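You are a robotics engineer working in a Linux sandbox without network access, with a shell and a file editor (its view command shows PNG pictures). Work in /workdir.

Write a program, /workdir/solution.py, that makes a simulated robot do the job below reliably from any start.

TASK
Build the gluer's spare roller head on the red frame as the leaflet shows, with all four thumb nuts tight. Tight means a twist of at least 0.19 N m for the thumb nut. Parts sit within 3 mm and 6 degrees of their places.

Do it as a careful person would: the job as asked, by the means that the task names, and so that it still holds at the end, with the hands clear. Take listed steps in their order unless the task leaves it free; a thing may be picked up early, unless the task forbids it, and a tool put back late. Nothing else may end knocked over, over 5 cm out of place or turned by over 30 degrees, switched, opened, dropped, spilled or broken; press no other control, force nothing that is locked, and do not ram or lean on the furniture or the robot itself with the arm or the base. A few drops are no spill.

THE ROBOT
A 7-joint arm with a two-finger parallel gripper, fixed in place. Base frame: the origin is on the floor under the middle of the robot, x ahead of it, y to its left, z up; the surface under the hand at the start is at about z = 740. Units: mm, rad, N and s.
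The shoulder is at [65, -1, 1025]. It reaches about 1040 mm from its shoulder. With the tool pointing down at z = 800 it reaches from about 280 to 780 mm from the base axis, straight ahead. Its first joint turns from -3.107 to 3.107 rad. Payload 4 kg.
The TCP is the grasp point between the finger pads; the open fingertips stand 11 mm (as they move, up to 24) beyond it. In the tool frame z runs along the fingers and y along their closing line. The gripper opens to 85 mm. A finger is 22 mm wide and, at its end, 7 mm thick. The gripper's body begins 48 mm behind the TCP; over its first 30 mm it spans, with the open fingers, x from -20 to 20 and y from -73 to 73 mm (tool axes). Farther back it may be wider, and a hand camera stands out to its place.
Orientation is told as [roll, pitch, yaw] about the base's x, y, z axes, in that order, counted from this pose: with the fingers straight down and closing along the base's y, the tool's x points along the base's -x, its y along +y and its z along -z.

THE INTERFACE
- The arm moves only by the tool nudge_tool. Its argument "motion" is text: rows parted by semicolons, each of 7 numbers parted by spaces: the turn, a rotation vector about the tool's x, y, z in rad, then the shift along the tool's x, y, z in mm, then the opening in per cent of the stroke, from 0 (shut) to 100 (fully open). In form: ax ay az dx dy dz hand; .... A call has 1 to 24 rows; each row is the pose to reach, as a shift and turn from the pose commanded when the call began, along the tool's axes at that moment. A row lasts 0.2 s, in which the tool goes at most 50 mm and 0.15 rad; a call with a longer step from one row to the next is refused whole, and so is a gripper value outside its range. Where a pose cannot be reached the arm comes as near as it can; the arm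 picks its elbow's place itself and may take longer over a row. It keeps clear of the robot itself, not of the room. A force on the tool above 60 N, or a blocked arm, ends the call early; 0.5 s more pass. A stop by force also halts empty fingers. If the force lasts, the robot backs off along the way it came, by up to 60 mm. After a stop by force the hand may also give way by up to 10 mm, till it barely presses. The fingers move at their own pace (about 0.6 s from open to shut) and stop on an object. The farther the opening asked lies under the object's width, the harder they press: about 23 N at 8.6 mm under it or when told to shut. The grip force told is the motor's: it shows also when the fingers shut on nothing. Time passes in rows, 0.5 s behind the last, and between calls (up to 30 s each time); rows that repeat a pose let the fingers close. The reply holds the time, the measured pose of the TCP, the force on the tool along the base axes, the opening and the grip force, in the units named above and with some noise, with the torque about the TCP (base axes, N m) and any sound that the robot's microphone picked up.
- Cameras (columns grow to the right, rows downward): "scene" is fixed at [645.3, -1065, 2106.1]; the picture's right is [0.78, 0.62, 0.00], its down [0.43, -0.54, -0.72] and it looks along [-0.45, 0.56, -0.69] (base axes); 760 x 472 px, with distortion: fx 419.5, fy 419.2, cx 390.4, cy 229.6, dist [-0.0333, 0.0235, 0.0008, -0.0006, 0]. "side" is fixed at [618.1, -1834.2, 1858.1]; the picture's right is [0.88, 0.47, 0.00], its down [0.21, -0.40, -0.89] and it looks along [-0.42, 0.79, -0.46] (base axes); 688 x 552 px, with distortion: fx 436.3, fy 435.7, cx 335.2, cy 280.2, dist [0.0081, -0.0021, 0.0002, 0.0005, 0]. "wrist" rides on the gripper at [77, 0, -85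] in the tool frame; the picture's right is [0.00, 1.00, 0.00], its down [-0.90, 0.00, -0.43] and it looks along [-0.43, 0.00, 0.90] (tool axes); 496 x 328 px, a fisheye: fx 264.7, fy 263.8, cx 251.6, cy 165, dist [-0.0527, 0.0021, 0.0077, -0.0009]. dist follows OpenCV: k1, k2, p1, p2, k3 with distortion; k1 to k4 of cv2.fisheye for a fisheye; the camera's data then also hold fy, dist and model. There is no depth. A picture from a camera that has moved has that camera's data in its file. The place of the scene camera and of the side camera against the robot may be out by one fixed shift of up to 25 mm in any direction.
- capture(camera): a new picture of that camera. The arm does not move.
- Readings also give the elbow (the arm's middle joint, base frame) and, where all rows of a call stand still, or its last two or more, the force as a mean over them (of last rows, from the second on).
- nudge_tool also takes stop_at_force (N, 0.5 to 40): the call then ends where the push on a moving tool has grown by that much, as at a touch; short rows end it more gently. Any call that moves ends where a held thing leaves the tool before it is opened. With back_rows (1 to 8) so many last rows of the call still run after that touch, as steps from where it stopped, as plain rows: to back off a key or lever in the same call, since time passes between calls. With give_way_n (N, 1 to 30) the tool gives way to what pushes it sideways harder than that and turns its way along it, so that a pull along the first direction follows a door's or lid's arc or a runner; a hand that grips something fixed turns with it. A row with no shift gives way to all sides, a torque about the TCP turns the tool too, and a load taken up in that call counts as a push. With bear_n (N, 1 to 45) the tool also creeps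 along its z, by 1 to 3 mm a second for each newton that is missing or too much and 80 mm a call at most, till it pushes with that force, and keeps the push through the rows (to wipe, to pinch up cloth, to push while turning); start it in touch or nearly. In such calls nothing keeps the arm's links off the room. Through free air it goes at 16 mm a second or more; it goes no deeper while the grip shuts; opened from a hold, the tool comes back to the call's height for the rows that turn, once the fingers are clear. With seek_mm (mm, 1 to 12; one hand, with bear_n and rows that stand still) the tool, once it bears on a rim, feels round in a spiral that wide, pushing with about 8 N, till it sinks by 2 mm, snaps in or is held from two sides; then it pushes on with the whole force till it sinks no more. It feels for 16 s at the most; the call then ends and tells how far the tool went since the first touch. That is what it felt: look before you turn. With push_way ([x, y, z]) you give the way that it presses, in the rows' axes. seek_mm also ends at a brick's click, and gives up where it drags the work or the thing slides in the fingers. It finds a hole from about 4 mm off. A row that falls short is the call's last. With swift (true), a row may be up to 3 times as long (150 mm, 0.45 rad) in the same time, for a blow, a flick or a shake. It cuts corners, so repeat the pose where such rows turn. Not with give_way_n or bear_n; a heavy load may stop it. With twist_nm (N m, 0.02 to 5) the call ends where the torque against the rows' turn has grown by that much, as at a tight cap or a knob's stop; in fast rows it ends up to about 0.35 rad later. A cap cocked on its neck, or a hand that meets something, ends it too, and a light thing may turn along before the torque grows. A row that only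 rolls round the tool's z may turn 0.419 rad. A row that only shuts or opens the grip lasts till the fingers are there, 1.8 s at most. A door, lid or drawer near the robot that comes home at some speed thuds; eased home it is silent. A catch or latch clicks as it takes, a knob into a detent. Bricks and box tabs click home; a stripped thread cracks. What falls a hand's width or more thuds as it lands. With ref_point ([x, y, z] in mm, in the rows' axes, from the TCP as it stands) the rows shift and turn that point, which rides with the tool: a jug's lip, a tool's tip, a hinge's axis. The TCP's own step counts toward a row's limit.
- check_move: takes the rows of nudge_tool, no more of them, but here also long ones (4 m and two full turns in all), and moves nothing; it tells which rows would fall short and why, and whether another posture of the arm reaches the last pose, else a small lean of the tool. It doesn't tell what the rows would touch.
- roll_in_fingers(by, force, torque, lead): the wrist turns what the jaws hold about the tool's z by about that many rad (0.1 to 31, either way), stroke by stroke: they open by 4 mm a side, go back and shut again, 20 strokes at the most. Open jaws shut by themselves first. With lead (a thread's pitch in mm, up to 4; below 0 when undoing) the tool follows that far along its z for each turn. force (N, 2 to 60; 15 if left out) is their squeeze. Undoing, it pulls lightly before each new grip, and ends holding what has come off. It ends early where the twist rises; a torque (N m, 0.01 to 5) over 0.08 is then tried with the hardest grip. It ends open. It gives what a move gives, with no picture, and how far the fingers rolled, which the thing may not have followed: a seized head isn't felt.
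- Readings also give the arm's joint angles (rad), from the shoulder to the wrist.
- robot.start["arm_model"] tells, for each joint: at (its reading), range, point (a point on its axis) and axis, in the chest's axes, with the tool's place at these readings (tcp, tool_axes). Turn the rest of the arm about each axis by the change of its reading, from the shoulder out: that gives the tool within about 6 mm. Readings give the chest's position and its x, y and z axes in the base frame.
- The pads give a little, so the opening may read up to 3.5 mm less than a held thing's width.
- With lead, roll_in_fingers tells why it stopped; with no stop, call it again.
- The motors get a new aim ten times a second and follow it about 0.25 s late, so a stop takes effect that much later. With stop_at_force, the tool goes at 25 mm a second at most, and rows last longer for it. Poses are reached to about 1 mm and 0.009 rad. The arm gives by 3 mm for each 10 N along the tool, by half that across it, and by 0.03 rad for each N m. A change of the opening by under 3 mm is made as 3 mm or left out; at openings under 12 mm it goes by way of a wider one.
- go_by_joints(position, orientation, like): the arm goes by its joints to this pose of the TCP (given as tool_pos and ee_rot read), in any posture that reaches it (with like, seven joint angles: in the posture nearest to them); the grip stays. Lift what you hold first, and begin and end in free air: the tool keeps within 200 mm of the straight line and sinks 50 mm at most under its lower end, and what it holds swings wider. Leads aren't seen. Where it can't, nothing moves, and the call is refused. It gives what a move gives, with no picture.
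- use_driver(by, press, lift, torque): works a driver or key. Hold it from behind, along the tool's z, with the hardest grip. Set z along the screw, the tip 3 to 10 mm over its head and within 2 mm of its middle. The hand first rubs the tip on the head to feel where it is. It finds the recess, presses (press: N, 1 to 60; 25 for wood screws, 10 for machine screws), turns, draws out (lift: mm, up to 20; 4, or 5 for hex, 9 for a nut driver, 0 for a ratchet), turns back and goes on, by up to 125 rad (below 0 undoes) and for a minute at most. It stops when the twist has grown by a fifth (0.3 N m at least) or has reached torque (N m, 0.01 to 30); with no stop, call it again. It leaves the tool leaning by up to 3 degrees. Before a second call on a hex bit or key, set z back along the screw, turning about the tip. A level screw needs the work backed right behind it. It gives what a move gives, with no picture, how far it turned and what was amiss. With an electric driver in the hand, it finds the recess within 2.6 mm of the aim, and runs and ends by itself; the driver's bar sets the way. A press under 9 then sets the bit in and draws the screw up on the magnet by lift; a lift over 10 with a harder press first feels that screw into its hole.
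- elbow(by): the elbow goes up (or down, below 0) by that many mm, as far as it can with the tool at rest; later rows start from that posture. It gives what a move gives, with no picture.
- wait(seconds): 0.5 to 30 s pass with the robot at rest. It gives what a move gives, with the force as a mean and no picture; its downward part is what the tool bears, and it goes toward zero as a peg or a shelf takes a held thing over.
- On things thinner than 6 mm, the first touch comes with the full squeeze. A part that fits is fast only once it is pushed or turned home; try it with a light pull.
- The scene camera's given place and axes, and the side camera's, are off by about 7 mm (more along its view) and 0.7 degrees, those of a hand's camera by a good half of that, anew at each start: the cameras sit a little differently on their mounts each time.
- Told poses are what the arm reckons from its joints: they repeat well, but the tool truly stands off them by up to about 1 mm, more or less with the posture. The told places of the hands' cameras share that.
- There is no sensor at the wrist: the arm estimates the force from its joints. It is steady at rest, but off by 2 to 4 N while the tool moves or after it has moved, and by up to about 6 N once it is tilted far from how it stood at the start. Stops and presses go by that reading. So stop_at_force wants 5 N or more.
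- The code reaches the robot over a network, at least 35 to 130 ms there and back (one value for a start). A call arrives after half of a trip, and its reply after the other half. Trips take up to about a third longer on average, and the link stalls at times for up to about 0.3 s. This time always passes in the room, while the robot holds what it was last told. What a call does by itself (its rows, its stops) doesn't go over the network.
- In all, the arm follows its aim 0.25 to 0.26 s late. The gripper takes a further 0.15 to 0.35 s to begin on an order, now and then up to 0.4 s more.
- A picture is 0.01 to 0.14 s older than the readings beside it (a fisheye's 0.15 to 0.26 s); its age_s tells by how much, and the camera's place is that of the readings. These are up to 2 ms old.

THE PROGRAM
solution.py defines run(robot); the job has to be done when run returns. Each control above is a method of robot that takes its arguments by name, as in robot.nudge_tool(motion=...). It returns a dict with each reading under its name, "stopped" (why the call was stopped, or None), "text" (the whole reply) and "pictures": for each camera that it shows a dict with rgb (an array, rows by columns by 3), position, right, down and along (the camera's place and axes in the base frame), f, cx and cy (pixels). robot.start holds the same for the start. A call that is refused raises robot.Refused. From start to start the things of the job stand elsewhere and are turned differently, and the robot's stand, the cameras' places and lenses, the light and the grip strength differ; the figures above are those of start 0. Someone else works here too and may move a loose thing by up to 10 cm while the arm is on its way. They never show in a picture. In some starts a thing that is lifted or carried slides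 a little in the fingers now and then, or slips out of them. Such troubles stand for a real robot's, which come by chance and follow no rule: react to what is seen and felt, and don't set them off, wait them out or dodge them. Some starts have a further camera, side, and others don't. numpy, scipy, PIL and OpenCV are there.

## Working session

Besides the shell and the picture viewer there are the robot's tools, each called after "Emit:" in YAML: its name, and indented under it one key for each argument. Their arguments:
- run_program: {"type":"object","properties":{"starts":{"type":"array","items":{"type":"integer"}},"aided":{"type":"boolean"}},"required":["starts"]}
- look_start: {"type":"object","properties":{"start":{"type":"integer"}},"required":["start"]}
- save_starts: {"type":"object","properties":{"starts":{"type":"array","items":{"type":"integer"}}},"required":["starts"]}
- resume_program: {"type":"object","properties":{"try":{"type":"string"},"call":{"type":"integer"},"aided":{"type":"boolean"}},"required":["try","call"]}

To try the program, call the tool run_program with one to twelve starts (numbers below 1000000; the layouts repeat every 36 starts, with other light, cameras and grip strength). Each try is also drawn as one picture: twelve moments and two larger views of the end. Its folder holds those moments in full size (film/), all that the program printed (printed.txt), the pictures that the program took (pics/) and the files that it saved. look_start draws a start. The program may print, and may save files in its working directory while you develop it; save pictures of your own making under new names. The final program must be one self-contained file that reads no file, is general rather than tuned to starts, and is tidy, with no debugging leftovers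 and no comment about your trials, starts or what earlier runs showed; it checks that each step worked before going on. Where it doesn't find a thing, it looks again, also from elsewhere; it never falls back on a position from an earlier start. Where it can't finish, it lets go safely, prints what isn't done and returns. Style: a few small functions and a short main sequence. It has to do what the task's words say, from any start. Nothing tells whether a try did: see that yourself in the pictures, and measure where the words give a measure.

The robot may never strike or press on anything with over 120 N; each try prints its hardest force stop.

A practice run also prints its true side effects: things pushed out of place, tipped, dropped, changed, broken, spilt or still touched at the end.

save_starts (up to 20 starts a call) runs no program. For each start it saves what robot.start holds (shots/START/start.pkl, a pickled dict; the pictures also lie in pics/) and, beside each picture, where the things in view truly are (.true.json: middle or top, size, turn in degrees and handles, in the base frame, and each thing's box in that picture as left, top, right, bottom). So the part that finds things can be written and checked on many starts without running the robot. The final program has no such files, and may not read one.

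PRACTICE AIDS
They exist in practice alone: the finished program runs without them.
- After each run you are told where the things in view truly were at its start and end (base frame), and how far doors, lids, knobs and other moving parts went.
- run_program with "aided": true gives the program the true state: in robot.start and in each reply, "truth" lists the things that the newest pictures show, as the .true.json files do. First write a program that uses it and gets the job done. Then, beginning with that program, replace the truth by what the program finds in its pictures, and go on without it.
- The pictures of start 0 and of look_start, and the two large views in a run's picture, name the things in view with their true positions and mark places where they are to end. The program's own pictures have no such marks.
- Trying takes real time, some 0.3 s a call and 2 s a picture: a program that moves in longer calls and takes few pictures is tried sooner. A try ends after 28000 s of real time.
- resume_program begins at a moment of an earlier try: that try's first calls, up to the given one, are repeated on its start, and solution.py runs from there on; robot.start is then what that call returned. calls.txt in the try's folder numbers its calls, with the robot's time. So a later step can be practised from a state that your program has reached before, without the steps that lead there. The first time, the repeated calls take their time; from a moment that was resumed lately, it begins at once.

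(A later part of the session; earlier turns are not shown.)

Emit:
run_program:
  starts: [2,7,10,11,13,18,19,3,14,0]

```text
start 2: the program ran to its end; ended at 2403 s after 1042 calls; force stops 0; side effects: none; picture: runs/028_start2/film.png
truly, at the start (base frame, mm): roller frame middle [463.0, -18.0, 823.0], turned 94.0 degrees; glue trough middle [644.0, -359.0, 762.0], turned -60.0 degrees; short bearing block middle [438.0, 185.0, 760.0], turned -90.0 degrees; tall bearing block middle [428.0, 398.0, 773.0], turned -78.0 degrees; keeper block middle [454.0, 241.0, 759.0], turned 152.0 degrees; green buffer middle [419.0, 319.0, 758.0], turned 58.0 degrees; bridge bar middle [370.0, 365.0, 763.0], turned 0.0 degrees; short bearing block middle [332.0, -330.0, 757.0], turned -51.0 degrees; tall bearing block middle [430.0, -292.0, 773.0], turned 48.0 degrees; keeper block middle [444.0, -369.0, 759.0], turned 77.0 degrees; green buffer middle [426.0, -409.0, 758.0], turned -92.0 degrees; bridge bar middle [370.0, -225.0, 763.0], turned 0.0 degrees; ribbed glue roller middle [522.0, 275.0, 775.0], turned -90.0 degrees; chrome roller middle [522.0, -315.0, 775.0], turned -90.0 degrees; brass feed plate middle [649.0, 222.0, 756.0], turned -130.0 degrees; stripper comb middle [685.0, -193.0, 753.0], turned -170.0 degrees
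truly, at the end (base frame, mm): roller frame middle [463.0, -18.0, 823.0], turned 94.0 degrees; glue trough middle [462.0, -17.0, 767.0], turned -85.0 degrees; short bearing block middle [456.0, 68.0, 791.0], turned -86.0 degrees; tall bearing block middle [456.0, 68.0, 826.0], turned -86.0 degrees; keeper block middle [456.0, 67.0, 859.0], turned 94.0 degrees; green buffer middle [456.0, 67.0, 872.0], turned 22.0 degrees; bridge bar middle [469.0, -102.0, 887.0], turned -86.0 degrees; short bearing block middle [468.0, -102.0, 791.0], turned 94.0 degrees; tall bearing block middle [468.0, -102.0, 826.0], turned 94.0 degrees; keeper block middle [468.0, -103.0, 859.0], turned 94.0 degrees; green buffer middle [468.0, -102.0, 872.0], turned -137.0 degrees; bridge bar middle [456.0, 67.0, 887.0], turned 94.0 degrees; ribbed glue roller middle [463.0, -17.0, 792.0], turned 94.0 degrees; chrome roller middle [462.0, -17.0, 839.0], turned -86.0 degrees; brass feed plate middle [513.0, -14.0, 818.0], turned 95.0 degrees; stripper comb middle [411.0, -21.0, 818.0], turned 94.0 degrees
p103 the green buffer is not where it was
p109 the fingers got no grip on the green buffer
The roller head is built and its four nuts are tight.

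start 7: the program ran to its end; ended at 2920 s after 1338 calls; force stops 0; side effects: none; picture: runs/028_start7/film.png
truly, at the start (base frame, mm): roller frame middle [432.0, 231.0, 823.0], turned -144.0 degrees; glue trough middle [836.0, 68.0, 762.0], turned -151.0 degrees; short bearing block middle [361.0, 353.0, 760.0], turned 131.0 degrees; tall bearing block middle [129.0, 465.0, 773.0], turned 162.0 degrees; keeper block middle [215.0, 369.0, 759.0], turned 89.0 degrees; green buffer middle [169.0, 402.0, 758.0], turned 118.0 degrees; bridge bar middle [110.0, 414.0, 763.0], turned 45.0 degrees; short bearing block middle [598.0, 51.0, 760.0], turned -141.0 degrees; tall bearing block middle [634.0, -39.0, 773.0], turned 5.0 degrees; keeper block middle [684.0, -71.0, 759.0], turned -46.0 degrees; green buffer middle [587.0, -64.0, 758.0], turned -45.0 degrees; bridge bar middle [527.0, -4.0, 763.0], turned 45.0 degrees; ribbed glue roller middle [281.0, 457.0, 775.0], turned -45.0 degrees; chrome roller middle [698.0, 40.0, 775.0], turned -45.0 degrees; brass feed plate middle [405.0, 528.0, 756.0], turned -178.0 degrees; stripper comb middle [787.0, 187.0, 752.0], turned -60.0 degrees
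truly, at the end (base frame, mm): roller frame middle [432.0, 231.0, 823.0], turned -144.0 degrees; glue trough middle [432.0, 231.0, 767.0], turned -144.0 degrees; short bearing block middle [363.0, 182.0, 791.0], turned 36.0 degrees; tall bearing block middle [500.0, 280.0, 826.0], turned 36.0 degrees; keeper block middle [362.0, 181.0, 859.0], turned 36.0 degrees; bridge bar middle [501.0, 280.0, 887.0], turned -145.0 degrees; short bearing block middle [501.0, 281.0, 791.0], turned -144.0 degrees; tall bearing block middle [362.0, 181.0, 826.0], turned 36.0 degrees; keeper block middle [501.0, 280.0, 859.0], turned -144.0 degrees; green buffer middle [501.0, 280.0, 872.0], turned -85.0 degrees; bridge bar middle [363.0, 180.0, 887.0], turned 36.0 degrees; ribbed glue roller middle [432.0, 231.0, 792.0], turned -144.0 degrees; chrome roller middle [432.0, 231.0, 839.0], turned 36.0 degrees; brass feed plate middle [402.0, 272.0, 818.0], turned -145.0 degrees; stripper comb middle [461.0, 189.0, 818.0], turned -144.0 degrees; thumb nut middle [486.0, 301.0, 899.0], turned 145.0 degrees
p86 the keeper block is not in the fingers
p101 the keeper block is not in the fingers
p169 the thumb nut has shifted too far in the fingers
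Stopped: the arm did not get where it should. Not built in: nothing

start 10: the program ran to its end; ended at 2475 s after 1055 calls; force stops 0; side effects: none; picture: runs/028_start10/film.png
truly, at the start (base frame, mm): roller frame middle [400.0, 419.0, 823.0], turned 50.0 degrees; glue trough middle [759.0, 218.0, 762.0], turned 45.0 degrees; short bearing block middle [274.0, 482.0, 760.0], turned -36.0 degrees; tall bearing block middle [103.0, 590.0, 773.0], turned -78.0 degrees; keeper block middle [141.0, 524.0, 759.0], turned 58.0 degrees; green buffer middle [63.0, 474.0, 749.0], turned -168.0 degrees; bridge bar middle [39.0, 555.0, 763.0], turned 45.0 degrees; short bearing block middle [498.0, 162.0, 760.0], turned -24.0 degrees; tall bearing block middle [569.0, 125.0, 773.0], turned -43.0 degrees; keeper block middle [597.0, 70.0, 759.0], turned -73.0 degrees; green buffer middle [633.0, 120.0, 758.0], turned 131.0 degrees; bridge bar middle [457.0, 137.0, 763.0], turned 47.0 degrees; ribbed glue roller middle [210.0, 599.0, 775.0], turned -45.0 degrees; chrome roller middle [626.0, 187.0, 775.0], turned -43.0 degrees; brass feed plate middle [324.0, 670.0, 756.0], turned -166.0 degrees; stripper comb middle [628.0, 331.0, 762.0], turned 43.0 degrees
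truly, at the end (base frame, mm): roller frame middle [400.0, 419.0, 823.0], turned 50.0 degrees; glue trough middle [399.0, 419.0, 767.0], turned 50.0 degrees; short bearing block middle [455.0, 484.0, 791.0], turned 50.0 degrees; tall bearing block middle [454.0, 484.0, 826.0], turned 50.0 degrees; keeper block middle [454.0, 483.0, 859.0], turned 50.0 degrees; green buffer middle [455.0, 483.0, 872.0], turned -117.0 degrees; bridge bar middle [344.0, 354.0, 887.0], turned 50.0 degrees; short bearing block middle [345.0, 354.0, 791.0], turned 50.0 degrees; tall bearing block middle [345.0, 353.0, 826.0], turned 50.0 degrees; keeper block middle [345.0, 354.0, 859.0], turned 50.0 degrees; green buffer middle [345.0, 353.0, 872.0], turned -106.0 degrees; bridge bar middle [454.0, 483.0, 887.0], turned -130.0 degrees; ribbed glue roller middle [400.0, 419.0, 792.0], turned -130.0 degrees; chrome roller middle [400.0, 419.0, 839.0], turned 50.0 degrees; brass feed plate middle [439.0, 386.0, 818.0], turned 50.0 degrees; stripper comb middle [360.0, 452.0, 818.0], turned 50.0 degrees
The roller head is built and its four nuts are tight.

start 11: the program ran to its end; ended at 2694 s after 1161 calls; force stops 0; side effects: none; picture: runs/028_start11/film.png
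truly, at the start (base frame, mm): roller frame middle [507.0, 329.0, 823.0], turned -54.0 degrees; glue trough middle [812.0, 124.0, 762.0], turned -45.0 degrees; short bearing block middle [398.0, 445.0, 760.0], turned -64.0 degrees; tall bearing block middle [188.0, 419.0, 773.0], turned -14.0 degrees; keeper block middle [115.0, 417.0, 755.0], turned -42.0 degrees; green buffer middle [144.0, 392.0, 749.0], turned 11.0 degrees; bridge bar middle [110.0, 484.0, 763.0], turned 45.0 degrees; short bearing block middle [575.0, 115.0, 760.0], turned -45.0 degrees; tall bearing block middle [598.0, 59.0, 773.0], turned 45.0 degrees; keeper block middle [702.0, -12.0, 759.0], turned -45.0 degrees; green buffer middle [635.0, 88.0, 758.0], turned 46.0 degrees; bridge bar middle [527.0, 67.0, 763.0], turned 45.0 degrees; ribbed glue roller middle [281.0, 528.0, 775.0], turned -45.0 degrees; chrome roller middle [698.0, 111.0, 775.0], turned -45.0 degrees; brass feed plate middle [393.0, 561.0, 756.0], turned 28.0 degrees; stripper comb middle [763.0, 285.0, 752.0], turned 111.0 degrees
truly, at the end (base frame, mm): roller frame middle [507.0, 329.0, 823.0], turned -54.0 degrees; glue trough middle [507.0, 329.0, 767.0], turned 126.0 degrees; short bearing block middle [456.0, 397.0, 791.0], turned -54.0 degrees; tall bearing block middle [456.0, 397.0, 826.0], turned -54.0 degrees; keeper block middle [457.0, 398.0, 859.0], turned -54.0 degrees; green buffer middle [456.0, 397.0, 872.0], turned 8.0 degrees; bridge bar middle [457.0, 398.0, 887.0], turned -54.0 degrees; short bearing block middle [557.0, 260.0, 791.0], turned -54.0 degrees; tall bearing block middle [557.0, 260.0, 826.0], turned 126.0 degrees; keeper block middle [557.0, 260.0, 859.0], turned -54.0 degrees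; green buffer middle [557.0, 260.0, 872.0], turned 61.0 degrees; bridge bar middle [558.0, 261.0, 887.0], turned 126.0 degrees; ribbed glue roller middle [507.0, 329.0, 792.0], turned -54.0 degrees; chrome roller middle [507.0, 329.0, 839.0], turned 126.0 degrees; brass feed plate middle [466.0, 299.0, 818.0], turned -54.0 degrees; stripper comb middle [549.0, 359.0, 818.0], turned -54.0 degrees
p19 the fingers got no grip on the glue trough
p112 the green buffer is not in the fingers
p132 the bridge bar is not in the fingers
The roller head is built and its four nuts are tight.

start 13: the program ran to its end; ended at 2835 s after 1234 calls; force stops 0; side effects: none; picture: runs/028_start13/film.png
truly, at the start (base frame, mm): roller frame middle [375.0, 361.0, 823.0], turned 43.0 degrees; glue trough middle [804.0, 270.0, 758.0], turned -135.0 degrees; short bearing block middle [255.0, 470.0, 760.0], turned -116.0 degrees; tall bearing block middle [185.0, 507.0, 773.0], turned -3.0 degrees; keeper block middle [146.0, 567.0, 759.0], turned -98.0 degrees; green buffer middle [78.0, 618.0, 758.0], turned 134.0 degrees; bridge bar middle [39.0, 555.0, 763.0], turned 45.0 degrees; short bearing block middle [511.0, 201.0, 760.0], turned 155.0 degrees; tall bearing block middle [588.0, 147.0, 773.0], turned 126.0 degrees; keeper block middle [641.0, 86.0, 759.0], turned 6.0 degrees; green buffer middle [525.0, 74.0, 758.0], turned -45.0 degrees; bridge bar middle [465.0, 135.0, 763.0], turned 45.0 degrees; ribbed glue roller middle [210.0, 599.0, 775.0], turned -45.0 degrees; chrome roller middle [636.0, 177.0, 775.0], turned -45.0 degrees; brass feed plate middle [303.0, 780.0, 747.0], turned -15.0 degrees; stripper comb middle [722.0, 303.0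, 758.0], turned -117.0 degrees
truly, at the end (base frame, mm): roller frame middle [375.0, 361.0, 823.0], turned 43.0 degrees; glue trough middle [375.0, 361.0, 767.0], turned -137.0 degrees; short bearing block middle [437.0, 420.0, 791.0], turned -137.0 degrees; tall bearing block middle [437.0, 420.0, 826.0], turned 43.0 degrees; keeper block middle [437.0, 419.0, 859.0], turned 43.0 degrees; green buffer middle [312.0, 304.0, 872.0], turned -179.0 degrees; bridge bar middle [313.0, 304.0, 887.0], turned 43.0 degrees; short bearing block middle [312.0, 304.0, 791.0], turned -137.0 degrees; tall bearing block middle [313.0, 304.0, 826.0], turned -137.0 degrees; keeper block middle [312.0, 304.0, 859.0], turned 43.0 degrees; green buffer middle [438.0, 418.0, 872.0], turned 156.0 degrees; bridge bar middle [437.0, 420.0, 887.0], turned -137.0 degrees; ribbed glue roller middle [374.0, 362.0, 792.0], turned -137.0 degrees; chrome roller middle [375.0, 362.0, 839.0], turned 43.0 degrees; brass feed plate middle [409.0, 324.0, 818.0], turned 43.0 degrees; stripper comb middle [340.0, 399.0, 818.0], turned 43.0 degrees
p104 the green buffer is not in the fingers
p110 the fingers got no grip on the green buffer
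The roller head is built and its four nuts are tight.

start 18: the program ran to its end; ended at 2427 s after 1012 calls; force stops 0; side effects: none; picture: runs/028_start18/film.png
truly, at the start (base frame, mm): roller frame middle [462.0, 295.0, 823.0], turned -48.0 degrees; glue trough middle [796.0, 150.0, 762.0], turned 161.0 degrees; short bearing block middle [288.0, 418.0, 760.0], turned -48.0 degrees; tall bearing block middle [167.0, 551.0, 773.0], turned -48.0 degrees; keeper block middle [173.0, 388.0, 756.0], turned 1.0 degrees; green buffer middle [280.0, 463.0, 758.0], turned 99.0 degrees; bridge bar middle [117.0, 505.0, 763.0], turned 42.0 degrees; short bearing block middle [568.0, 101.0, 760.0], turned -28.0 degrees; tall bearing block middle [677.0, 39.0, 773.0], turned -43.0 degrees; keeper block middle [702.0, 0.0, 759.0], turned -44.0 degrees; green buffer middle [586.0, 17.0, 758.0], turned -44.0 degrees; bridge bar middle [524.0, 75.0, 763.0], turned 46.0 degrees; ribbed glue roller middle [290.0, 541.0, 775.0], turned -48.0 degrees; chrome roller middle [694.0, 123.0, 775.0], turned -44.0 degrees; brass feed plate middle [435.0, 538.0, 756.0], turned 25.0 degrees; stripper comb middle [721.0, 278.0, 759.0], turned 12.0 degrees
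truly, at the end (base frame, mm): roller frame middle [462.0, 295.0, 823.0], turned -48.0 degrees; glue trough middle [461.0, 295.0, 767.0], turned 132.0 degrees; short bearing block middle [404.0, 358.0, 791.0], turned -48.0 degrees; tall bearing block middle [404.0, 358.0, 826.0], turned -48.0 degrees; keeper block middle [405.0, 358.0, 859.0], turned -48.0 degrees; green buffer middle [405.0, 358.0, 872.0], turned 75.0 degrees; bridge bar middle [405.0, 359.0, 887.0], turned -47.0 degrees; short bearing block middle [519.0, 232.0, 791.0], turned -48.0 degrees; tall bearing block middle [519.0, 232.0, 826.0], turned -48.0 degrees; keeper block middle [519.0, 232.0, 859.0], turned -48.0 degrees; green buffer middle [519.0, 233.0, 872.0], turned -9.0 degrees; bridge bar middle [519.0, 233.0, 887.0], turned 132.0 degrees; ribbed glue roller middle [462.0, 296.0, 792.0], turned 132.0 degrees; chrome roller middle [462.0, 295.0, 839.0], turned -48.0 degrees; brass feed plate middle [424.0, 261.0, 818.0], turned -48.0 degrees; stripper comb middle [500.0, 329.0, 818.0], turned -48.0 degrees
The roller head is built and its four nuts are tight.

start 19: the program ran to its end; ended at 3016 s after 1341 calls; force stops 0; side effects: none; picture: runs/028_start19/film.png
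truly, at the start (base frame, mm): roller frame middle [451.0, 427.0, 823.0], turned -46.0 degrees; glue trough middle [808.0, 354.0, 753.0], turned 94.0 degrees; short bearing block middle [311.0, 469.0, 750.0], turned 124.0 degrees; tall bearing block middle [141.0, 514.0, 773.0], turned 122.0 degrees; keeper block middle [122.0, 652.0, 759.0], turned 70.0 degrees; green buffer middle [235.0, 552.0, 758.0], turned -66.0 degrees; bridge bar middle [74.0, 590.0, 763.0], turned 45.0 degrees; short bearing block middle [540.0, 221.0, 760.0], turned -45.0 degrees; tall bearing block middle [612.0, 45.0, 773.0], turned -76.0 degrees; keeper block middle [667.0, 94.0, 759.0], turned -45.0 degrees; green buffer middle [579.0, 199.0, 758.0], turned 58.0 degrees; bridge bar middle [491.0, 173.0, 763.0], turned 45.0 degrees; ribbed glue roller middle [245.0, 634.0, 775.0], turned -45.0 degrees; chrome roller middle [663.0, 217.0, 775.0], turned -45.0 degrees; brass feed plate middle [402.0, 731.0, 752.0], turned 102.0 degrees; stripper comb middle [673.0, 334.0, 765.0], turned -45.0 degrees
truly, at the end (base frame, mm): roller frame middle [451.0, 427.0, 823.0], turned -46.0 degrees; glue trough middle [451.0, 427.0, 767.0], turned 134.0 degrees; short bearing block middle [392.0, 487.0, 791.0], turned 134.0 degrees; tall bearing block middle [392.0, 487.0, 826.0], turned 134.0 degrees; keeper block middle [392.0, 487.0, 859.0], turned -46.0 degrees; green buffer middle [392.0, 488.0, 872.0], turned -103.0 degrees; bridge bar middle [392.0, 488.0, 887.0], turned -46.0 degrees; short bearing block middle [510.0, 365.0, 791.0], turned -46.0 degrees; tall bearing block middle [510.0, 365.0, 826.0], turned -46.0 degrees; keeper block middle [510.0, 365.0, 859.0], turned -46.0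 degrees; green buffer middle [510.0, 366.0, 872.0], turned 66.0 degrees; bridge bar middle [511.0, 365.0, 887.0], turned 134.0 degrees; ribbed glue roller middle [451.0, 426.0, 792.0], turned -46.0 degrees; chrome roller middle [451.0, 426.0, 839.0], turned 134.0 degrees; brass feed plate middle [414.0, 391.0, 818.0], turned -46.0 degrees; stripper comb middle [488.0, 462.0, 818.0], turned -46.0 degrees
p43 the short bearing block is not in the fingers
p121 the green buffer is not in the fingers
p148 the bridge bar is not in the fingers
p169 the thumb nut is not in the fingers
p190 the thumb nut is not in the fingers
The roller head is built and its four nuts are tight.

start 3: the program ran to its end; ended at 2576 s after 1120 calls; force stops 0; side effects: none; picture: runs/028_start3/film.png
truly, at the start (base frame, mm): roller frame middle [416.0, 462.0, 823.0], turned 44.0 degrees; glue trough middle [795.0, 343.0, 762.0], turned -112.0 degrees; short bearing block middle [271.0, 551.0, 760.0], turned 123.0 degrees; tall bearing block middle [116.0, 581.0, 769.0], turned -32.0 degrees; keeper block middle [37.0, 636.0, 750.0], turned 57.0 degrees; green buffer middle [169.0, 625.0, 758.0], turned 125.0 degrees; bridge bar middle [93.0, 682.0, 763.0], turned 38.0 degrees; short bearing block middle [552.0, 303.0, 760.0], turned -148.0 degrees; tall bearing block middle [641.0, 210.0, 773.0], turned -100.0 degrees; keeper block middle [667.0, 165.0, 759.0], turned -45.0 degrees; green buffer middle [584.0, 232.0, 758.0], turned -131.0 degrees; bridge bar middle [491.0, 244.0, 763.0], turned 45.0 degrees; ribbed glue roller middle [268.0, 706.0, 775.0], turned -52.0 degrees; chrome roller middle [663.0, 288.0, 775.0], turned -45.0 degrees; brass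 feed plate middle [362.0, 821.0, 755.0], turned 172.0 degrees; stripper comb middle [673.0, 404.0, 765.0], turned -45.0 degrees
truly, at the end (base frame, mm): roller frame middle [416.0, 463.0, 823.0], turned 44.0 degrees; glue trough middle [416.0, 462.0, 767.0], turned -136.0 degrees; short bearing block middle [477.0, 523.0, 791.0], turned -136.0 degrees; tall bearing block middle [355.0, 403.0, 826.0], turned 44.0 degrees; keeper block middle [355.0, 403.0, 859.0], turned 44.0 degrees; bridge bar middle [355.0, 403.0, 887.0], turned 44.0 degrees; short bearing block middle [355.0, 403.0, 791.0], turned 45.0 degrees; tall bearing block middle [477.0, 522.0, 826.0], turned 44.0 degrees; keeper block middle [477.0, 521.0, 859.0], turned 44.0 degrees; green buffer middle [477.0, 521.0, 872.0], turned -24.0 degrees; bridge bar middle [476.0, 521.0, 887.0], turned -136.0 degrees; ribbed glue roller middle [417.0, 463.0, 792.0], turned -135.0 degrees; chrome roller middle [416.0, 462.0, 839.0], turned 44.0 degrees; brass feed plate middle [452.0, 426.0, 818.0], turned 44.0 degrees; stripper comb middle [380.0, 499.0, 818.0], turned 44.0 degrees; thumb nut middle [337.0, 422.0, 899.0], turned 62.0 degrees
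p19 the glue trough is not in the fingers
p99 the keeper block is not where it was
The roller head is built and its four nuts are tight.

start 14: the program ran to its end; ended at 2542 s after 1102 calls; force stops 0; side effects: none; picture: runs/028_start14/film.png
truly, at the start (base frame, mm): roller frame middle [472.0, 265.0, 823.0], turned 53.0 degrees; glue trough middle [807.0, 128.0, 761.0], turned 116.0 degrees; short bearing block middle [372.0, 341.0, 751.0], turned -40.0 degrees; tall bearing block middle [127.0, 526.0, 773.0], turned -111.0 degrees; keeper block middle [155.0, 428.0, 759.0], turned 105.0 degrees; green buffer middle [242.0, 426.0, 758.0], turned 25.0 degrees; bridge bar middle [82.0, 449.0, 763.0], turned 50.0 degrees; short bearing block middle [557.0, 48.0, 760.0], turned -166.0 degrees; tall bearing block middle [610.0, -15.0, 773.0], turned 13.0 degrees; keeper block middle [650.0, -42.0, 759.0], turned -45.0 degrees; green buffer middle [552.0, -28.0, 758.0], turned -45.0 degrees; bridge bar middle [491.0, 32.0, 763.0], turned 45.0 degrees; ribbed glue roller middle [248.0, 508.0, 775.0], turned -40.0 degrees; chrome roller middle [663.0, 76.0, 775.0], turned -45.0 degrees; brass feed plate middle [327.0, 648.0, 753.0], turned 100.0 degrees; stripper comb middle [678.0, 216.0, 763.0], turned 161.0 degrees
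truly, at the end (base frame, mm): roller frame middle [472.0, 265.0, 823.0], turned 53.0 degrees; glue trough middle [473.0, 265.0, 767.0], turned 53.0 degrees; short bearing block middle [421.0, 197.0, 791.0], turned 53.0 degrees; tall bearing block middle [421.0, 197.0, 826.0], turned 53.0 degrees; keeper block middle [524.0, 333.0, 859.0], turned 53.0 degrees; green buffer middle [524.0, 333.0, 872.0], turned -75.0 degrees; bridge bar middle [421.0, 198.0, 887.0], turned -127.0 degrees; short bearing block middle [523.0, 333.0, 791.0], turned -127.0 degrees; tall bearing block middle [523.0, 333.0, 826.0], turned 53.0 degrees; keeper block middle [421.0, 197.0, 859.0], turned -127.0 degrees; green buffer middle [421.0, 197.0, 872.0], turned -82.0 degrees; bridge bar middle [524.0, 332.0, 887.0], turned 53.0 degrees; ribbed glue roller middle [471.0, 264.0, 792.0], turned -127.0 degrees; chrome roller middle [472.0, 265.0, 839.0], turned 53.0 degrees; brass feed plate middle [513.0, 234.0, 818.0], turned 53.0 degrees; stripper comb middle [432.0, 295.0, 818.0], turned 53.0 degrees
p41 the short bearing block is not where it was
The roller head is built and its four nuts are tight.

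start 0: the program ran to its end; ended at 2787 s after 1190 calls; force stops 0; side effects: none; picture: runs/028_start0/film.png
truly, at the start (base frame, mm): roller frame middle [480.0, 292.0, 823.0], turned -45.0 degrees; glue trough middle [804.0, 126.0, 762.0], turned -164.0 degrees; short bearing block middle [297.0, 305.0, 750.0], turned 117.0 degrees; tall bearing block middle [112.0, 513.0, 773.0], turned -177.0 degrees; keeper block middle [176.0, 470.0, 759.0], turned -48.0 degrees; green buffer middle [127.0, 328.0, 749.0], turned -37.0 degrees; bridge bar middle [74.0, 449.0, 763.0], turned 45.0 degrees; short bearing block middle [540.0, 80.0, 760.0], turned -45.0 degrees; tall bearing block middle [644.0, -16.0, 773.0], turned -30.0 degrees; keeper block middle [667.0, -47.0, 759.0], turned -45.0 degrees; green buffer middle [547.0, -6.0, 758.0], turned 145.0 degrees; bridge bar middle [491.0, 32.0, 763.0], turned 45.0 degrees; ribbed glue roller middle [245.0, 493.0, 775.0], turned -45.0 degrees; chrome roller middle [663.0, 76.0, 775.0], turned -45.0 degrees; brass feed plate middle [308.0, 574.0, 764.0], turned -174.0 degrees; stripper comb middle [710.0, 253.0, 753.0], turned 110.0 degrees
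truly, at the end (base frame, mm): roller frame middle [480.0, 292.0, 823.0], turned -45.0 degrees; glue trough middle [480.0, 292.0, 767.0], turned 135.0 degrees; short bearing block middle [420.0, 352.0, 791.0], turned 135.0 degrees; tall bearing block middle [420.0, 352.0, 826.0], turned 135.0 degrees; keeper block middle [420.0, 352.0, 859.0], turned -45.0 degrees; bridge bar middle [420.0, 353.0, 887.0], turned -45.0 degrees; short bearing block middle [540.0, 231.0, 791.0], turned -45.0 degrees; tall bearing block middle [540.0, 231.0, 826.0], turned -45.0 degrees; keeper block middle [540.0, 231.0, 859.0], turned -46.0 degrees; green buffer middle [539.0, 231.0, 872.0], turned -158.0 degrees; bridge bar middle [540.0, 231.0, 887.0], turned 135.0 degrees; ribbed glue roller middle [480.0, 291.0, 792.0], turned 135.0 degrees; chrome roller middle [480.0, 291.0, 839.0], turned -45.0 degrees; brass feed plate middle [444.0, 256.0, 818.0], turned -46.0 degrees; stripper comb middle [516.0, 328.0, 818.0], turned -45.0 degrees; thumb nut middle [439.0, 370.0, 899.0], turned -75.0 degrees
p41 the short bearing block is not in the fingers
p52 the short bearing block has shifted too far in the fingers
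The roller head is built and its four nuts are tight.
```

```bash
cd /workdir; mkdir -p good; cp -r src good/src_028; python dev/stat.py 028 | cut -c1-200; grep -h " roll " runs/028_*/log.txt | cut -c1-220 | sed 's/^p[0-9]* //' | awk '{print}' | head -24; grep -c " ease " runs/028_*/log.txt; tail -n 14 runs/028_start7/log.txt | cut -c1-330
```

```text
glue trough  w58  n 6 [-0.3  0.3  0.0  0.0  0.0  0.0] sd [0.4 0.4 0.0 0.0 0.0 0.0] e0.55 min0.43 slid2
glue trough  w24  n10 [0.2 0.1 0.0 0.0 0.0 0.0] sd [0.4 0.2 0.0 0.0 0.0 0.0] e0.58 min0.49 slid4
short bearin w21  n20 [-0.1  0.1  0.0  0.0  0.0  0.0] sd [0.7 0.2 0.0 0.0 0.0 0.0] e0.55 min0.49 slid0
short bearin w41  n 8 [-0.2  0.2  0.0  0.0  0.0  0.0] sd [0.6 0.1 0.0 0.0 0.0 0.0] e0.58 min0.38 slid2
ribbed glue  w47  n10 [-0.7  0.2  0.0  0.0  0.0  0.0] sd [0.7 0.3 0.0 0.0 0.0 0.0] e0.50 min0.26 slid4
stripper com w4   n10 [0.4 0.2 0.0 0.0 0.0 0.0] sd [0.7 0.3 0.0 0.0 0.0 0.0] e0.55 min0.24 slid4
feed plate   w4   n10 [ 0.3 -0.2  0.0  0.0  0.0  0.0] sd [0.8 0.3 0.0 0.0 0.0 0.0] e0.40 min0.29 slid9
tall bearing w21  n20 [0.2 0.2 0.0 0.0 0.0 0.0] sd [0.5 0.2 0.0 0.0 0.0 0.0] e0.56 min0.28 slid3
chrome rolle w36  n10 [-0.1  0.2  0.0  0.0  0.0  0.0] sd [0.4 0.2 0.0 0.0 0.0 0.0] e0.49 min0.41 slid1
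keeper block w21  n21 [0.4 0.1 0.0 0.0 0.0 0.0] sd [0.7 0.2 0.0 0.0 0.0 0.0] e0.49 min0.40 slid1
green buffer w20  n21 [-0.1  0.2  0.0  0.0  0.0  0.0] sd [0.6 0.2 0.0 0.0 0.0 0.0] e0.75 min0.59 slid1
bridge bar   w18  n20 [-0.2  0.1  0.0  0.0  0.0  0.0] sd [0.6 0.1 0.0 0.0 0.0 0.0] e0.64 min0.52 slid2
thumb nut    w24  n47 [0.3 0.1 0.0 0.0 0.0 0.0] sd [0.5 0.2 0.0 0.0 0.0 0.0] e0.59 min0.46 slid5
glue trough  w2   n 3 [ 0.2 -0.4  0.0  0.0  0.0  0.0] sd [0.4 0.4 0.0 0.0 0.0 0.0] e0.55 min0.45 slid2
feed plate   w44  n 1 [-0.8  0.3  0.0  0.0  0.0  0.0] sd [0.0 0.0 0.0 0.0 0.0 0.0] e0.73 min0.73 slid1
keeper block w41  n 2 [-0.5  0.4  0.0  0.0  0.0  0.0] sd [1.8 0.3 0.0 0.0 0.0 0.0] e0.59 min0.43 slid1
glue trough  . . 7 8 . . 8 . 9 8 | {}
short bearin . . . . . . 51 35 8 . . . . . . . . . 80 . | {'13': 2, '14': 2, '7': 3}
ribbed glue  . . . . 17 . . . . . | {'14': 1}
stripper com . . . 7 . . . . . . | {'13': 2}
feed plate   . . . . . . . . . . | {}
tall bearing . 10 . . . . 9 77 . . . 10 . . . . . . . . | {'0': 1, '13': 3, '18': 7}
chrome rolle . . . . . . . . . . | {}
keeper block . . . . . . . 9 . . . . 28 . . . 31 . . . | {'13': 1, '19': 2, '3': 2}
green buffer . . . . . . 4 . . . . . . . . . . . . . | {'13': 2}
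bridge bar   . . . . . . . . . . . . . . . . . . . . | {}
thumb nut    . . . . . . . . . . . . . . . 3 4 . . . . . . . . . . . . . . . . . . 4 . -0 . . . | {'13': 2, '14': 3, '3': 1, '7': 15}
glue trough  n16 [0.2 0.0 0.4 0.3] max [1.2 1.0 4.3 6.6] emin0.58
short bearin n20 [0.2 0.3 0.0 0.2] max [0.7 0.6 0.8 0.4] emin0.45
ribbed glue  n10 [ 0.2 -0.1 -1.1  0.1] max [1.3 0.8 1.9 0.2] emin0.42
stripper com n10 [-0.3  0.3  0.3  0.1] max [0.6 0.6 0.5 0.3] emin0.64
feed plate   n10 [0.1 0.1 0.6 0.2] max [0.6 0.6 0.8 0.4] emin0.67
tall bearing n20 [ 0.1  0.1 -0.1  0.3] max [0.9 1.1 1.4 0.7] emin0.45
chrome rolle n10 [ 0.2 -0.1 -0.8  0.2] max [0.8 0.7 1.5 0.5] emin0.43
keeper block n21 [-0.2  0.2 -0.3  0.2] max [0.9 0.7 1.2 5.2] emin0.47
green buffer n21 [-0.1 -0.1 -0.6  0.0] max [1.0 1.9 6.2 0.0] emin0.51
bridge bar   n21 [-0.2  0.6 -0.4  0.2] max [ 1.3  1.7  1.4 11.8] emin0.52
roll : 15.882 / strokes: 6 928.1 -2.93
roll : 15.708 / strokes: 6 927.7 -2.94
roll : 6.51 / strokes: 5 / stopped: the twist at the wrist rose to the torque asked for 927.0 -0.6
roll : 16.232 / strokes: 6 926.6 -3.06
roll : 15.708 / strokes: 6 924.7 -3.06
roll : 7.086 / strokes: 5 / stopped: the twist at the wrist rose to the torque asked for 924.1 -1.14
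roll : 16.057 / strokes: 6 928.3 -3.06
roll : 15.708 / strokes: 6 927.0 -3.06
roll : 5.847 / strokes: 4 / stopped: the twist at the wrist rose to the torque asked for 927.0 -2.22
roll : 16.232 / strokes: 6 927.9 -3.05
roll : 15.708 / strokes: 6 927.7 -3.06
roll : 5.864 / strokes: 4 / stopped: the twist at the wrist rose to the torque asked for 927.5 -2.36
roll : 15.184 / strokes: 6 927.7 -2.54
roll : 16.057 / strokes: 6 925.1 -2.84
roll : 7.191 / strokes: 5 / stopped: the twist at the wrist rose to the torque asked for 924.4 0.04
roll : 15.533 / strokes: 6 927.5 -2.77
roll : 15.708 / strokes: 6 926.2 -2.77
roll : 6.51 / strokes: 5 / stopped: the twist at the wrist rose to the torque asked for 925.7 -0.44
roll : 16.232 / strokes: 6 926.2 -3.05
roll : 12.566 / strokes: 5 923.9 -3.06
roll : 9.442 / strokes: 6 / stopped: the twist at the wrist rose to the torque asked for 923.1 -0.57
roll : 16.232 / strokes: 6 927.4 -3.06
roll : 15.708 / strokes: 6 925.7 -3.06
roll : 6.283 / strokes: 5 / stopped: the twist at the wrist rose to the torque asked for 924.9 -0.53
runs/028_start0/log.txt:0
runs/028_start10/log.txt:1
runs/028_start11/log.txt:1
runs/028_start13/log.txt:2
runs/028_start14/log.txt:0
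runs/028_start18/log.txt:0
runs/028_start19/log.txt:1
runs/028_start2/log.txt:0
runs/028_start3/log.txt:1
runs/028_start7/log.txt:0
p185 grip 0.82 25.1 34.8
p186 hand [ 0.4 -0.  -0.   0.  -0.   0. ] e0.50
p186 frame [ 0.   0.1  0.  -0. ] e0.55 l744
p187 hand [ 0.  0. -0.  0. -0.  0.] e0.54
p187 frame [-0.   0.2  0.  -0. ] e0.56 l737
p187 settled [-0.07  0.2   0.69] [0.17 0.17 0.14] 0.26
p187 lowered 0.69 11.8
p187 roll : 16.057 / strokes: 6 927.4 -3.06
p187 roll : 15.708 / strokes: 6 926.3 -3.06
p187 roll : 5.934 / strokes: 4 / stopped: the twist at the wrist rose to the torque asked for 925.3 -2.82
p188 travel tool_pos: [388.2, 225.2, 954.7] / wrist_force: [-1.4, 2.3, 1.4] / ft_torque: [-0.17, -0.19, 0.01] / gripper_width: 85.2 / gripper_force: 0.1 / out of reach, approached as far as the arm can: row 2 (row 2: joint 6, 7 at its end (1 is at the shoulder); short by 3.0 mm and 0.087 rad)
p188 travel tool_pos: [388.3, 223.9, 955.0] / wrist_force: [-1.7, 1.5, 1.3] / ft_torque: [0.02, -0.29, 0.02] / gripper_width: 85.2 / gripper_force: 0.1 / out of reach, approached as far as the arm can: row 2 (row 2: joint 6, 7 at its end (1 is at the shoulder); short by 4.0 mm and 0.105 rad)
p188 travel tool_pos: [387.8, 221.3, 954.5] / wrist_force: [-0.6, 1.4, 0.9] / ft_torque: [0.05, -0.2, -0.01] / gripper_width: 85.2 / gripper_force: 0.1 / out of reach, approached as far as the arm can: row 2 (row 2: joint 6, 7 at its end (1 is at the shoulder); short by 4.0 mm and 0.105 rad)
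p188 end 261 MB 170 cpu
```

View /workdir/runs/028_start7/film.png

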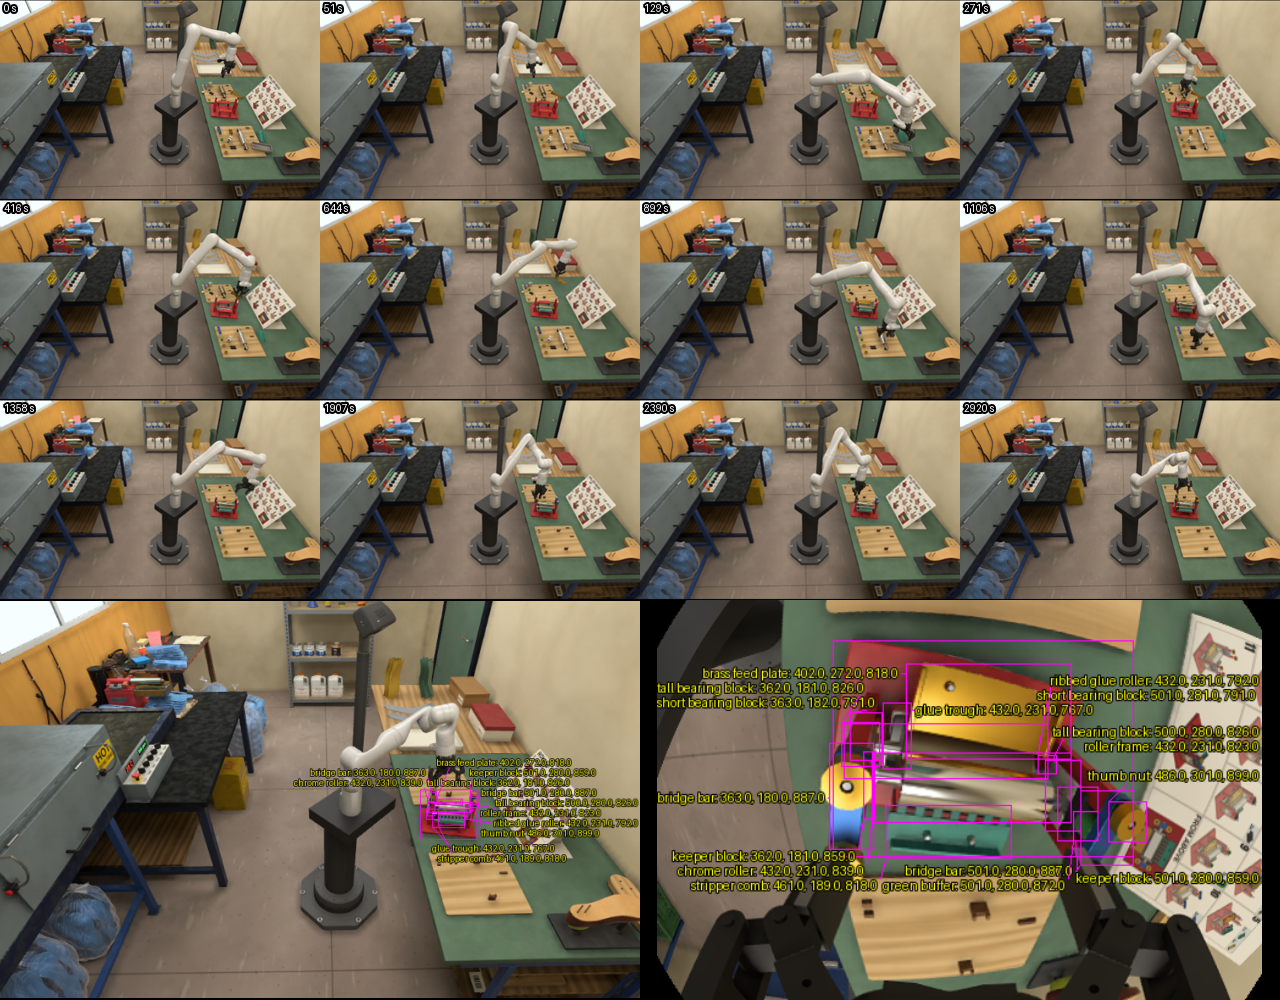

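```bash
cd /workdir && f(){ echo "--- $1"; awk -v a=$2 -v b=$3 '{p=substr($1,2)+0} p>=a&&p<=b' runs/028_start$1/log.txt | grep -v " frame \[" | cut -c1-135; }; f 2 100 114; f 7 84 106; f 7 166 176; f 11 17 24; f 13 102 118
```

```text
--- 2
p100 check shift 0.8 tilt 0.0 [ 0.1 -0.2 -0.8] e0.86 l266
p103 == green buffer [ 431. -432.  767.] tilt 49 merit 0.09 t 1129.3
p103 TROUBLE the green buffer is not where it was
p106 again missing [] 254 MB 105 cpu
p109 == green buffer [ 492. -412.  758.] tilt 0 merit 0.94 t 1171.4
p109 plan w20 o34 lean0 c0.0 > w20 o28 lean0 c0.0 at [ 468. -103.  864.] tip [0. 0. 4.] True
p109 grip 22.46 34.0 0.2
p109 TROUBLE the fingers got no grip on the green buffer
p112 again missing [] 254 MB 108 cpu
--- 7
p86 == keeper block [215. 369. 760.] tilt 0 merit 0.76 t 964.3
p86 plan w21 o35 lean0 c0.0 > w21 o29 lean0 c0.0 at [363. 181. 850.] tip [0. 0. 6.] True
p86 grip 0.97 20.8 34.6
p86 travel tool_pos: [301.5, 289.7, 956.7] / wrist_force: [-1.1, 2.2, 0.6] / ft_torque: [-0.33, -0.13, -0.06] / gripper_width: 0.0 / gr
p86 TROUBLE the keeper block is not in the fingers
p89 again missing [] 235 MB 104 cpu
p92 == keeper block [271. 319. 760.] tilt 0 merit 0.70 t 1021.6
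p92 plan w21 o35 lean0 c0.0 > w21 o29 lean0 c0.0 at [363. 181. 850.] tip [0. 0. 6.] True
p92 grip 0.35 20.8 34.5
p93 hand [ 0.5  0.   0.  -0.   0.   0. ] e0.61
p94 hand [-0.1 -0.   0.  -0.   0.   0. ] e0.60
p94 settled [-0.05 -0.02  0.11] [ 0.12  0.17 -0.2 ] 0.17
p94 lowered 0.51 36.59
p96 check shift 0.9 tilt 0.3 [0.6 0.1 0.6] e0.64 l504
p99 == keeper block [684. -71. 760.] tilt 0 merit 0.79 t 1097.5
p99 plan w21 o35 lean0 c0.0 > w21 o29 lean0 c0.0 at [501. 281. 850.] tip [0. 0. 6.] True
p99 grip 0.15 21.1 34.3
p100 hand [1.6 0.1 0.  0.  0.  0. ] e0.46 SLID [-0.   0.   3.  -0.1  0.5  0. ] e0.60
p101 hand [-0.5  0.3 -0.  -0.   0.   0. ] e0.30 SLID [20.5 -0.9  3.8  0.   5.1  0. ] e0.33
p101 TROUBLE the keeper block is not in the fingers
p104 again missing [] 250 MB 113 cpu
--- 7
p166 hand [ 0.1 -0.   0.   0.  -0.   0. ] e0.52 SLID [-1.8 -0.1  3.7  0.  27.8  0. ] e0.59
p167 hand [-0. -0. -0.  0. -0. -0.] e0.55 SLID [  2.4   0.2  -4.3   0.  -27.1  -0. ] e0.60
p168 hand [-0.3  0.1  0.   0.  -0.   0. ] e0.48
p168 settled [-0.23 -0.4  -0.12] [-0.15  0.04  0.2 ] 0.31
p168 lowered 10.48 10.36
p168 probe 1 0 10.48 6.98 [1.7, 4.1, 4.6]
p168 lowered 6.18 10.36
p168 probe 1 0 6.18 5.98 [-3.5, 4.0, 1.7]
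p168 probe -1 0 5.98 5.98 [-1.4, 1.7, 1.7]
p168 probe 0 1 5.98 5.68 [-2.0, 4.3, 2.2]
p168 probe 0 -1 5.68 5.58 [0.9, 1.5, 1.9]
p168 probe 2 0 5.58 6.18 [1.9, 3.8, -1.3]
p168 probe -2 0 6.18 5.68 [-3.6, 2.8, 1.4]
p168 probe 1 1 5.68 5.68 [3.2, 8.9, 6.1]
p168 probe -1 1 5.68 5.58 [-1.2, 4.9, 2.5]
p168 probe -1 -1 5.58 5.38 [-1.8, 3.5, 2.4]
p168 probe 1 -1 5.38 5.38 [-2.0, 3.7, 0.6]
p168 probe 0 2 5.38 5.48 [-4.2, 4.8, 0.8]
p168 probe 0 -2 5.48 5.78 [1.8, 3.5, 0.8]
p168 probe 3 0 5.78 7.58 [-1.9, 4.1, 0.9]
p168 probe -3 0 7.58 5.48 [-2.3, 2.6, 0.1]
p169 hand [-1.1 -0.1 -0.  -0.  -0.  -0. ] e0.56 SLID [ -3.9  -0.2   2.4  -0.  -13.1   0. ] e0.76
p169 TROUBLE the thumb nut has shifted too far in the fingers
p172 again missing [] 257 MB 161 cpu
p175 == thumb nut [ 621. -103.  757.] tilt 0 merit 0.82 t 2223.8
p175 plan w24 o38 lean0 c0.0 > w24 o32 lean0 c0.7 at [347. 202. 899.] tip [0. 0. 5.] True
p175 grip 0.55 23.2 34.9
p176 hand [ 0.2  0.2 -0.   0.  -0.  -0. ] e0.48
--- 11
p19 == glue trough [812. 124. 762.] tilt 0 merit 0.78 t 146.6
p19 plan w58 o72 lean20 c0.2 > w58 o72 lean20 c0.5 at [358. 247. 739.] tip [-3. -0. 14.] False
p19 grip 7.33 72.4 0.5
p19 TROUBLE the fingers got no grip on the glue trough
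p22 again missing [] 228 MB 64 cpu
--- 13
p104 == green buffer [524.  75. 758.] tilt 0 merit 0.94 t 1260.5
p104 plan w20 o34 lean0 c0.0 > w20 o28 lean0 c0.0 at [437. 420. 864.] tip [0. 0. 4.] True
p104 grip 0.57 18.9 37.5
p104 travel tool_pos: [522.0, 211.5, 954.9] / wrist_force: [-1.2, -1.1, 0.8] / ft_torque: [0.17, -0.25, -0.06] / gripper_width: 0.0 / g
p104 TROUBLE the green buffer is not in the fingers
p107 again missing [] 244 MB 126 cpu
p110 == green buffer [554. 204. 758.] tilt 90 merit 0.83 t 1320.3
p110 plan w20 o34 lean45 c0.6 > w20 o28 lean45 c0.9 at [437. 420. 882.] tip [-0.  1.  8.] True
p110 grip 27.1 34.4 0.0
p110 TROUBLE the fingers got no grip on the green buffer
p113 again missing [] 244 MB 129 cpu
p116 == green buffer [554. 205. 759.] tilt 90 merit 0.78 t 1365.2
p116 plan w20 o34 lean45 c0.7 > w20 o28 lean45 c0.9 at [437. 420. 864.] tip [ 0.  1. 10.] True
p116 grip 0.72 18.3 37.8
p117 hand [-0.7 -0.  -0.   0.   0.   0. ] e0.71 SLID [ 1.2  0.   1.4 -0.  16.1 -0. ] e0.85
p118 hand [ 0. -0. -0.  0. -0.  0.] e0.93
p118 settled [-0.29  0.11  0.3 ] [0.08 0.07 0.05] 0.16
p118 lowered 6.1 10.24
p118 probe 1 0 6.1 6.4 [-0.5, 0.0, 2.2]
p118 probe -1 0 6.4 1.7 [-1.3, 0.5, 1.1]
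p118 lowered 1.3 10.24
```

```bash
cd /workdir && for s in 0 3 7 13 14 18 19; do echo "--- $s"; awk '/==/{k=$3" "$4} /hand/{h=$0} /settled/{st=$0} /lowered/{if ($3>2.5 && k!="glue trough" && !(k=="thumb nut" && FILENAME~/start7/)) {print k, "|", h, "|", st; print "   ",$0}} /probe/{if (!(k=="thumb nut" && FILENAME~/start7/)) print "   ",$0}' runs/028_start$s/log.txt | cut -c1-200; done
```

```text
--- 0
tall bearing | p101 hand [ 0.  -0.1 -0.  -0.   0.   0. ] e0.54 | p101 settled [-0.25 -0.17  0.21] [ 0.11 -0.11 -0.16] 0.24
    p101 lowered 74.21 84.58
    p101 probe 1 0 74.21 69.81 [0.7, -0.4, 1.2]
--- 3
keeper block | p107 hand [-0.1 -0.   0.  -0.  -0.   0. ] e0.52 | p107 settled [-0.04 -0.21  0.36] [-0.12  0.23 -0.22] 0.17
    p107 lowered 5.96 37.06
    p107 probe 1 0 5.96 4.56 [-3.9, 4.1, 2.9]
    p107 probe -1 0 4.56 0.36 [-3.0, 3.6, 3.5]
thumb nut | p164 hand [ 0.1  0.1 -0.   0.  -0.   0. ] e0.63 | p164 settled [ 0.12 -0.61 -0.61] [ 0.   -0.33  0.01] 0.27
    p164 lowered 7.79 11.38
    p164 probe 1 0 7.79 3.89 [2.5, 0.1, 1.4]
--- 7
short bearing | p32 hand [-0.  0.  0.  0.  0. -0.] e0.64 | p32 settled [ 0.16 -0.3   0.66] [ 0.11 -0.06 -0.08] 0.2
    p32 lowered 26.76 106.47
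    p32 probe 1 0 26.76 24.66 [3.0, -5.3, 3.3]
    p32 probe -1 0 24.66 18.96 [2.3, -2.6, 2.2]
short bearing | p32 hand [-0.  0.  0.  0.  0. -0.] e0.64 | p32 settled [ 0.16 -0.3   0.66] [ 0.11 -0.06 -0.08] 0.2
    p32 lowered 16.16 106.47
    p32 probe 1 0 16.16 13.26 [1.7, -3.1, 2.7]
--- 13
short bearing | p36 hand [ 0. -0.  0. -0.  0.  0.] e0.53 | p36 settled [-0.28 -0.16  0.05] [-0.11 -0.17 -0.  ] 0.19
    p36 lowered 55.65 107.02
    p36 probe 1 0 55.65 51.25 [0.1, -0.3, 0.7]
short bearing | p43 hand [-0.  0. -0.  0.  0.  0.] e0.56 | p43 settled [ 0.04 -0.19 -0.06] [ 0.11 -0.11  0.18] 0.2
    p43 lowered 71.44 106.53
    p43 probe 1 0 71.44 66.94 [2.2, -2.0, 1.7]
stripper comb | p57 hand [ 0.1 -0.1  0.   0.   0.  -0. ] e0.62 | p57 settled [ 0.03  0.14 -0.11] [-0.08  0.18 -0.19] 0.22
    p57 lowered 5.99 13.37
    p57 probe 1 0 5.99 5.29 [-0.9, -3.7, 6.8]
    p57 probe -1 0 5.29 2.29 [-4.8, -7.9, 6.8]
tall bearing | p71 hand [-0. -0. -0. -0.  0.  0.] e0.55 | p71 settled [-0.27  0.28  0.1 ] [ 0.   -0.06 -0.22] 0.2
    p71 lowered 75.5 84.39
    p71 probe 1 0 75.5 70.2 [1.4, -2.7, -1.3]
tall bearing | p71 hand [-0. -0. -0. -0.  0.  0.] e0.55 | p71 settled [-0.27  0.28  0.1 ] [ 0.   -0.06 -0.22] 0.2
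    p71 lowered 6.7 84.39
    p71 probe 1 0 6.7 1.9 [1.9, -3.1, 1.4]
tall bearing | p78 hand [ 0. -0. -0. -0.  0.  0.] e0.55 | p78 settled [-0.15  0.08 -0.34] [-0.    0.11  0.04] 0.19
    p78 lowered 7.56 84.17
    p78 probe 1 0 7.56 4.16 [2.8, -1.7, 1.9]
keeper block | p99 hand [ 0.   0.1  0.   0.   0.  -0. ] e0.52 | p99 settled [ 0.24 -0.05  0.34] [ 0.    0.11 -0.12] 0.18
    p99 lowered 27.24 36.17
    p99 probe 1 0 27.24 22.04 [0.1, -0.5, 0.8]
green buffer | p118 hand [ 0. -0. -0.  0. -0.  0.] e0.93 | p118 settled [-0.29  0.11  0.3 ] [0.08 0.07 0.05] 0.16
    p118 lowered 6.1 10.24
    p118 probe 1 0 6.1 6.4 [-0.5, 0.0, 2.2]
    p118 probe -1 0 6.4 1.7 [-1.3, 0.5, 1.1]
thumb nut | p170 hand [ 0. -0. -0.  0. -0.  0.] e0.63 | p170 settled [-0.31  0.24  0.09] [ 0.03 -0.23 -0.08] 0.28
    p170 lowered 7.99 11.12
    p170 probe 1 0 7.99 8.09 [0.1, -1.9, -0.1]
    p170 probe -1 0 8.09 3.99 [1.7, -0.8, 0.5]
--- 14
short bearing | p36 hand [-0.   0.1  0.   0.   0.  -0. ] e0.66 | p36 settled [-0.2  -0.6  -0.33] [ 0.11  0.   -0.04] 0.21
    p36 lowered 98.87 106.76
    p36 probe 1 0 98.87 98.37 [4.5, 1.1, 6.0]
    p36 probe -1 0 98.37 90.87 [5.9, 1.2, 2.8]
ribbed glue | p56 hand [-0.   0.1 -0.   0.   0.  -0. ] e0.57 | p56 settled [-0.11 -0.26 -0.36] [-0.    0.07  0.16] 0.27
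    p56 lowered 5.74 22.44
    p56 probe 1 0 5.74 2.44 [1.0, 2.7, -1.7]
thumb nut | p140 hand [-0. -0. -0. -0. -0.  0.] e0.56 | p140 settled [0.02 0.34 0.62] [0.   0.11 0.2 ] 0.2
    p140 lowered 8.02 11.6
    p140 probe 1 0 8.02 7.92 [-1.7, 0.8, 5.5]
    p140 probe -1 0 7.92 7.82 [-4.9, -4.5, 11.3]
    p140 probe 0 1 7.82 2.32 [0.2, 4.9, -4.6]
--- 18
tall bearing | p74 hand [ 0.  0. -0. -0.  0.  0.] e0.58 | p74 settled [-0.02  0.29 -0.47] [-0.   -0.06  0.03] 0.24
    p74 lowered 74.03 84.35
    p74 probe 1 0 74.03 74.53 [-0.9, 0.1, -0.6]
    p74 probe -1 0 74.53 76.43 [-0.2, -1.0, -0.7]
    p74 probe 0 1 76.43 75.13 [-3.5, -0.9, 4.4]
    p74 probe 0 -1 75.13 74.93 [-1.8, -2.8, 0.1]
    p74 probe 2 0 74.93 68.43 [1.0, 1.7, 0.9]
tall bearing | p74 hand [ 0.  0. -0. -0.  0.  0.] e0.58 | p74 settled [-0.02  0.29 -0.47] [-0.   -0.06  0.03] 0.24
    p74 lowered 8.73 84.35
    p74 probe 1 0 8.73 7.63 [7.2, 6.1, 3.7]
    p74 probe -1 0 7.63 3.13 [4.1, 5.3, 4.1]
--- 19
keeper block | p104 hand [ 0.5 -0.   0.   0.   0.  -0. ] e0.50 | p104 settled [0.5  0.05 0.01] [ 0.   -0.11  0.01] 0.24
    p104 lowered 8.21 36.68
    p104 probe 1 0 8.21 6.81 [-3.1, 3.5, 4.0]
    p104 probe -1 0 6.81 2.31 [-4.1, 3.6, 4.4]
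```

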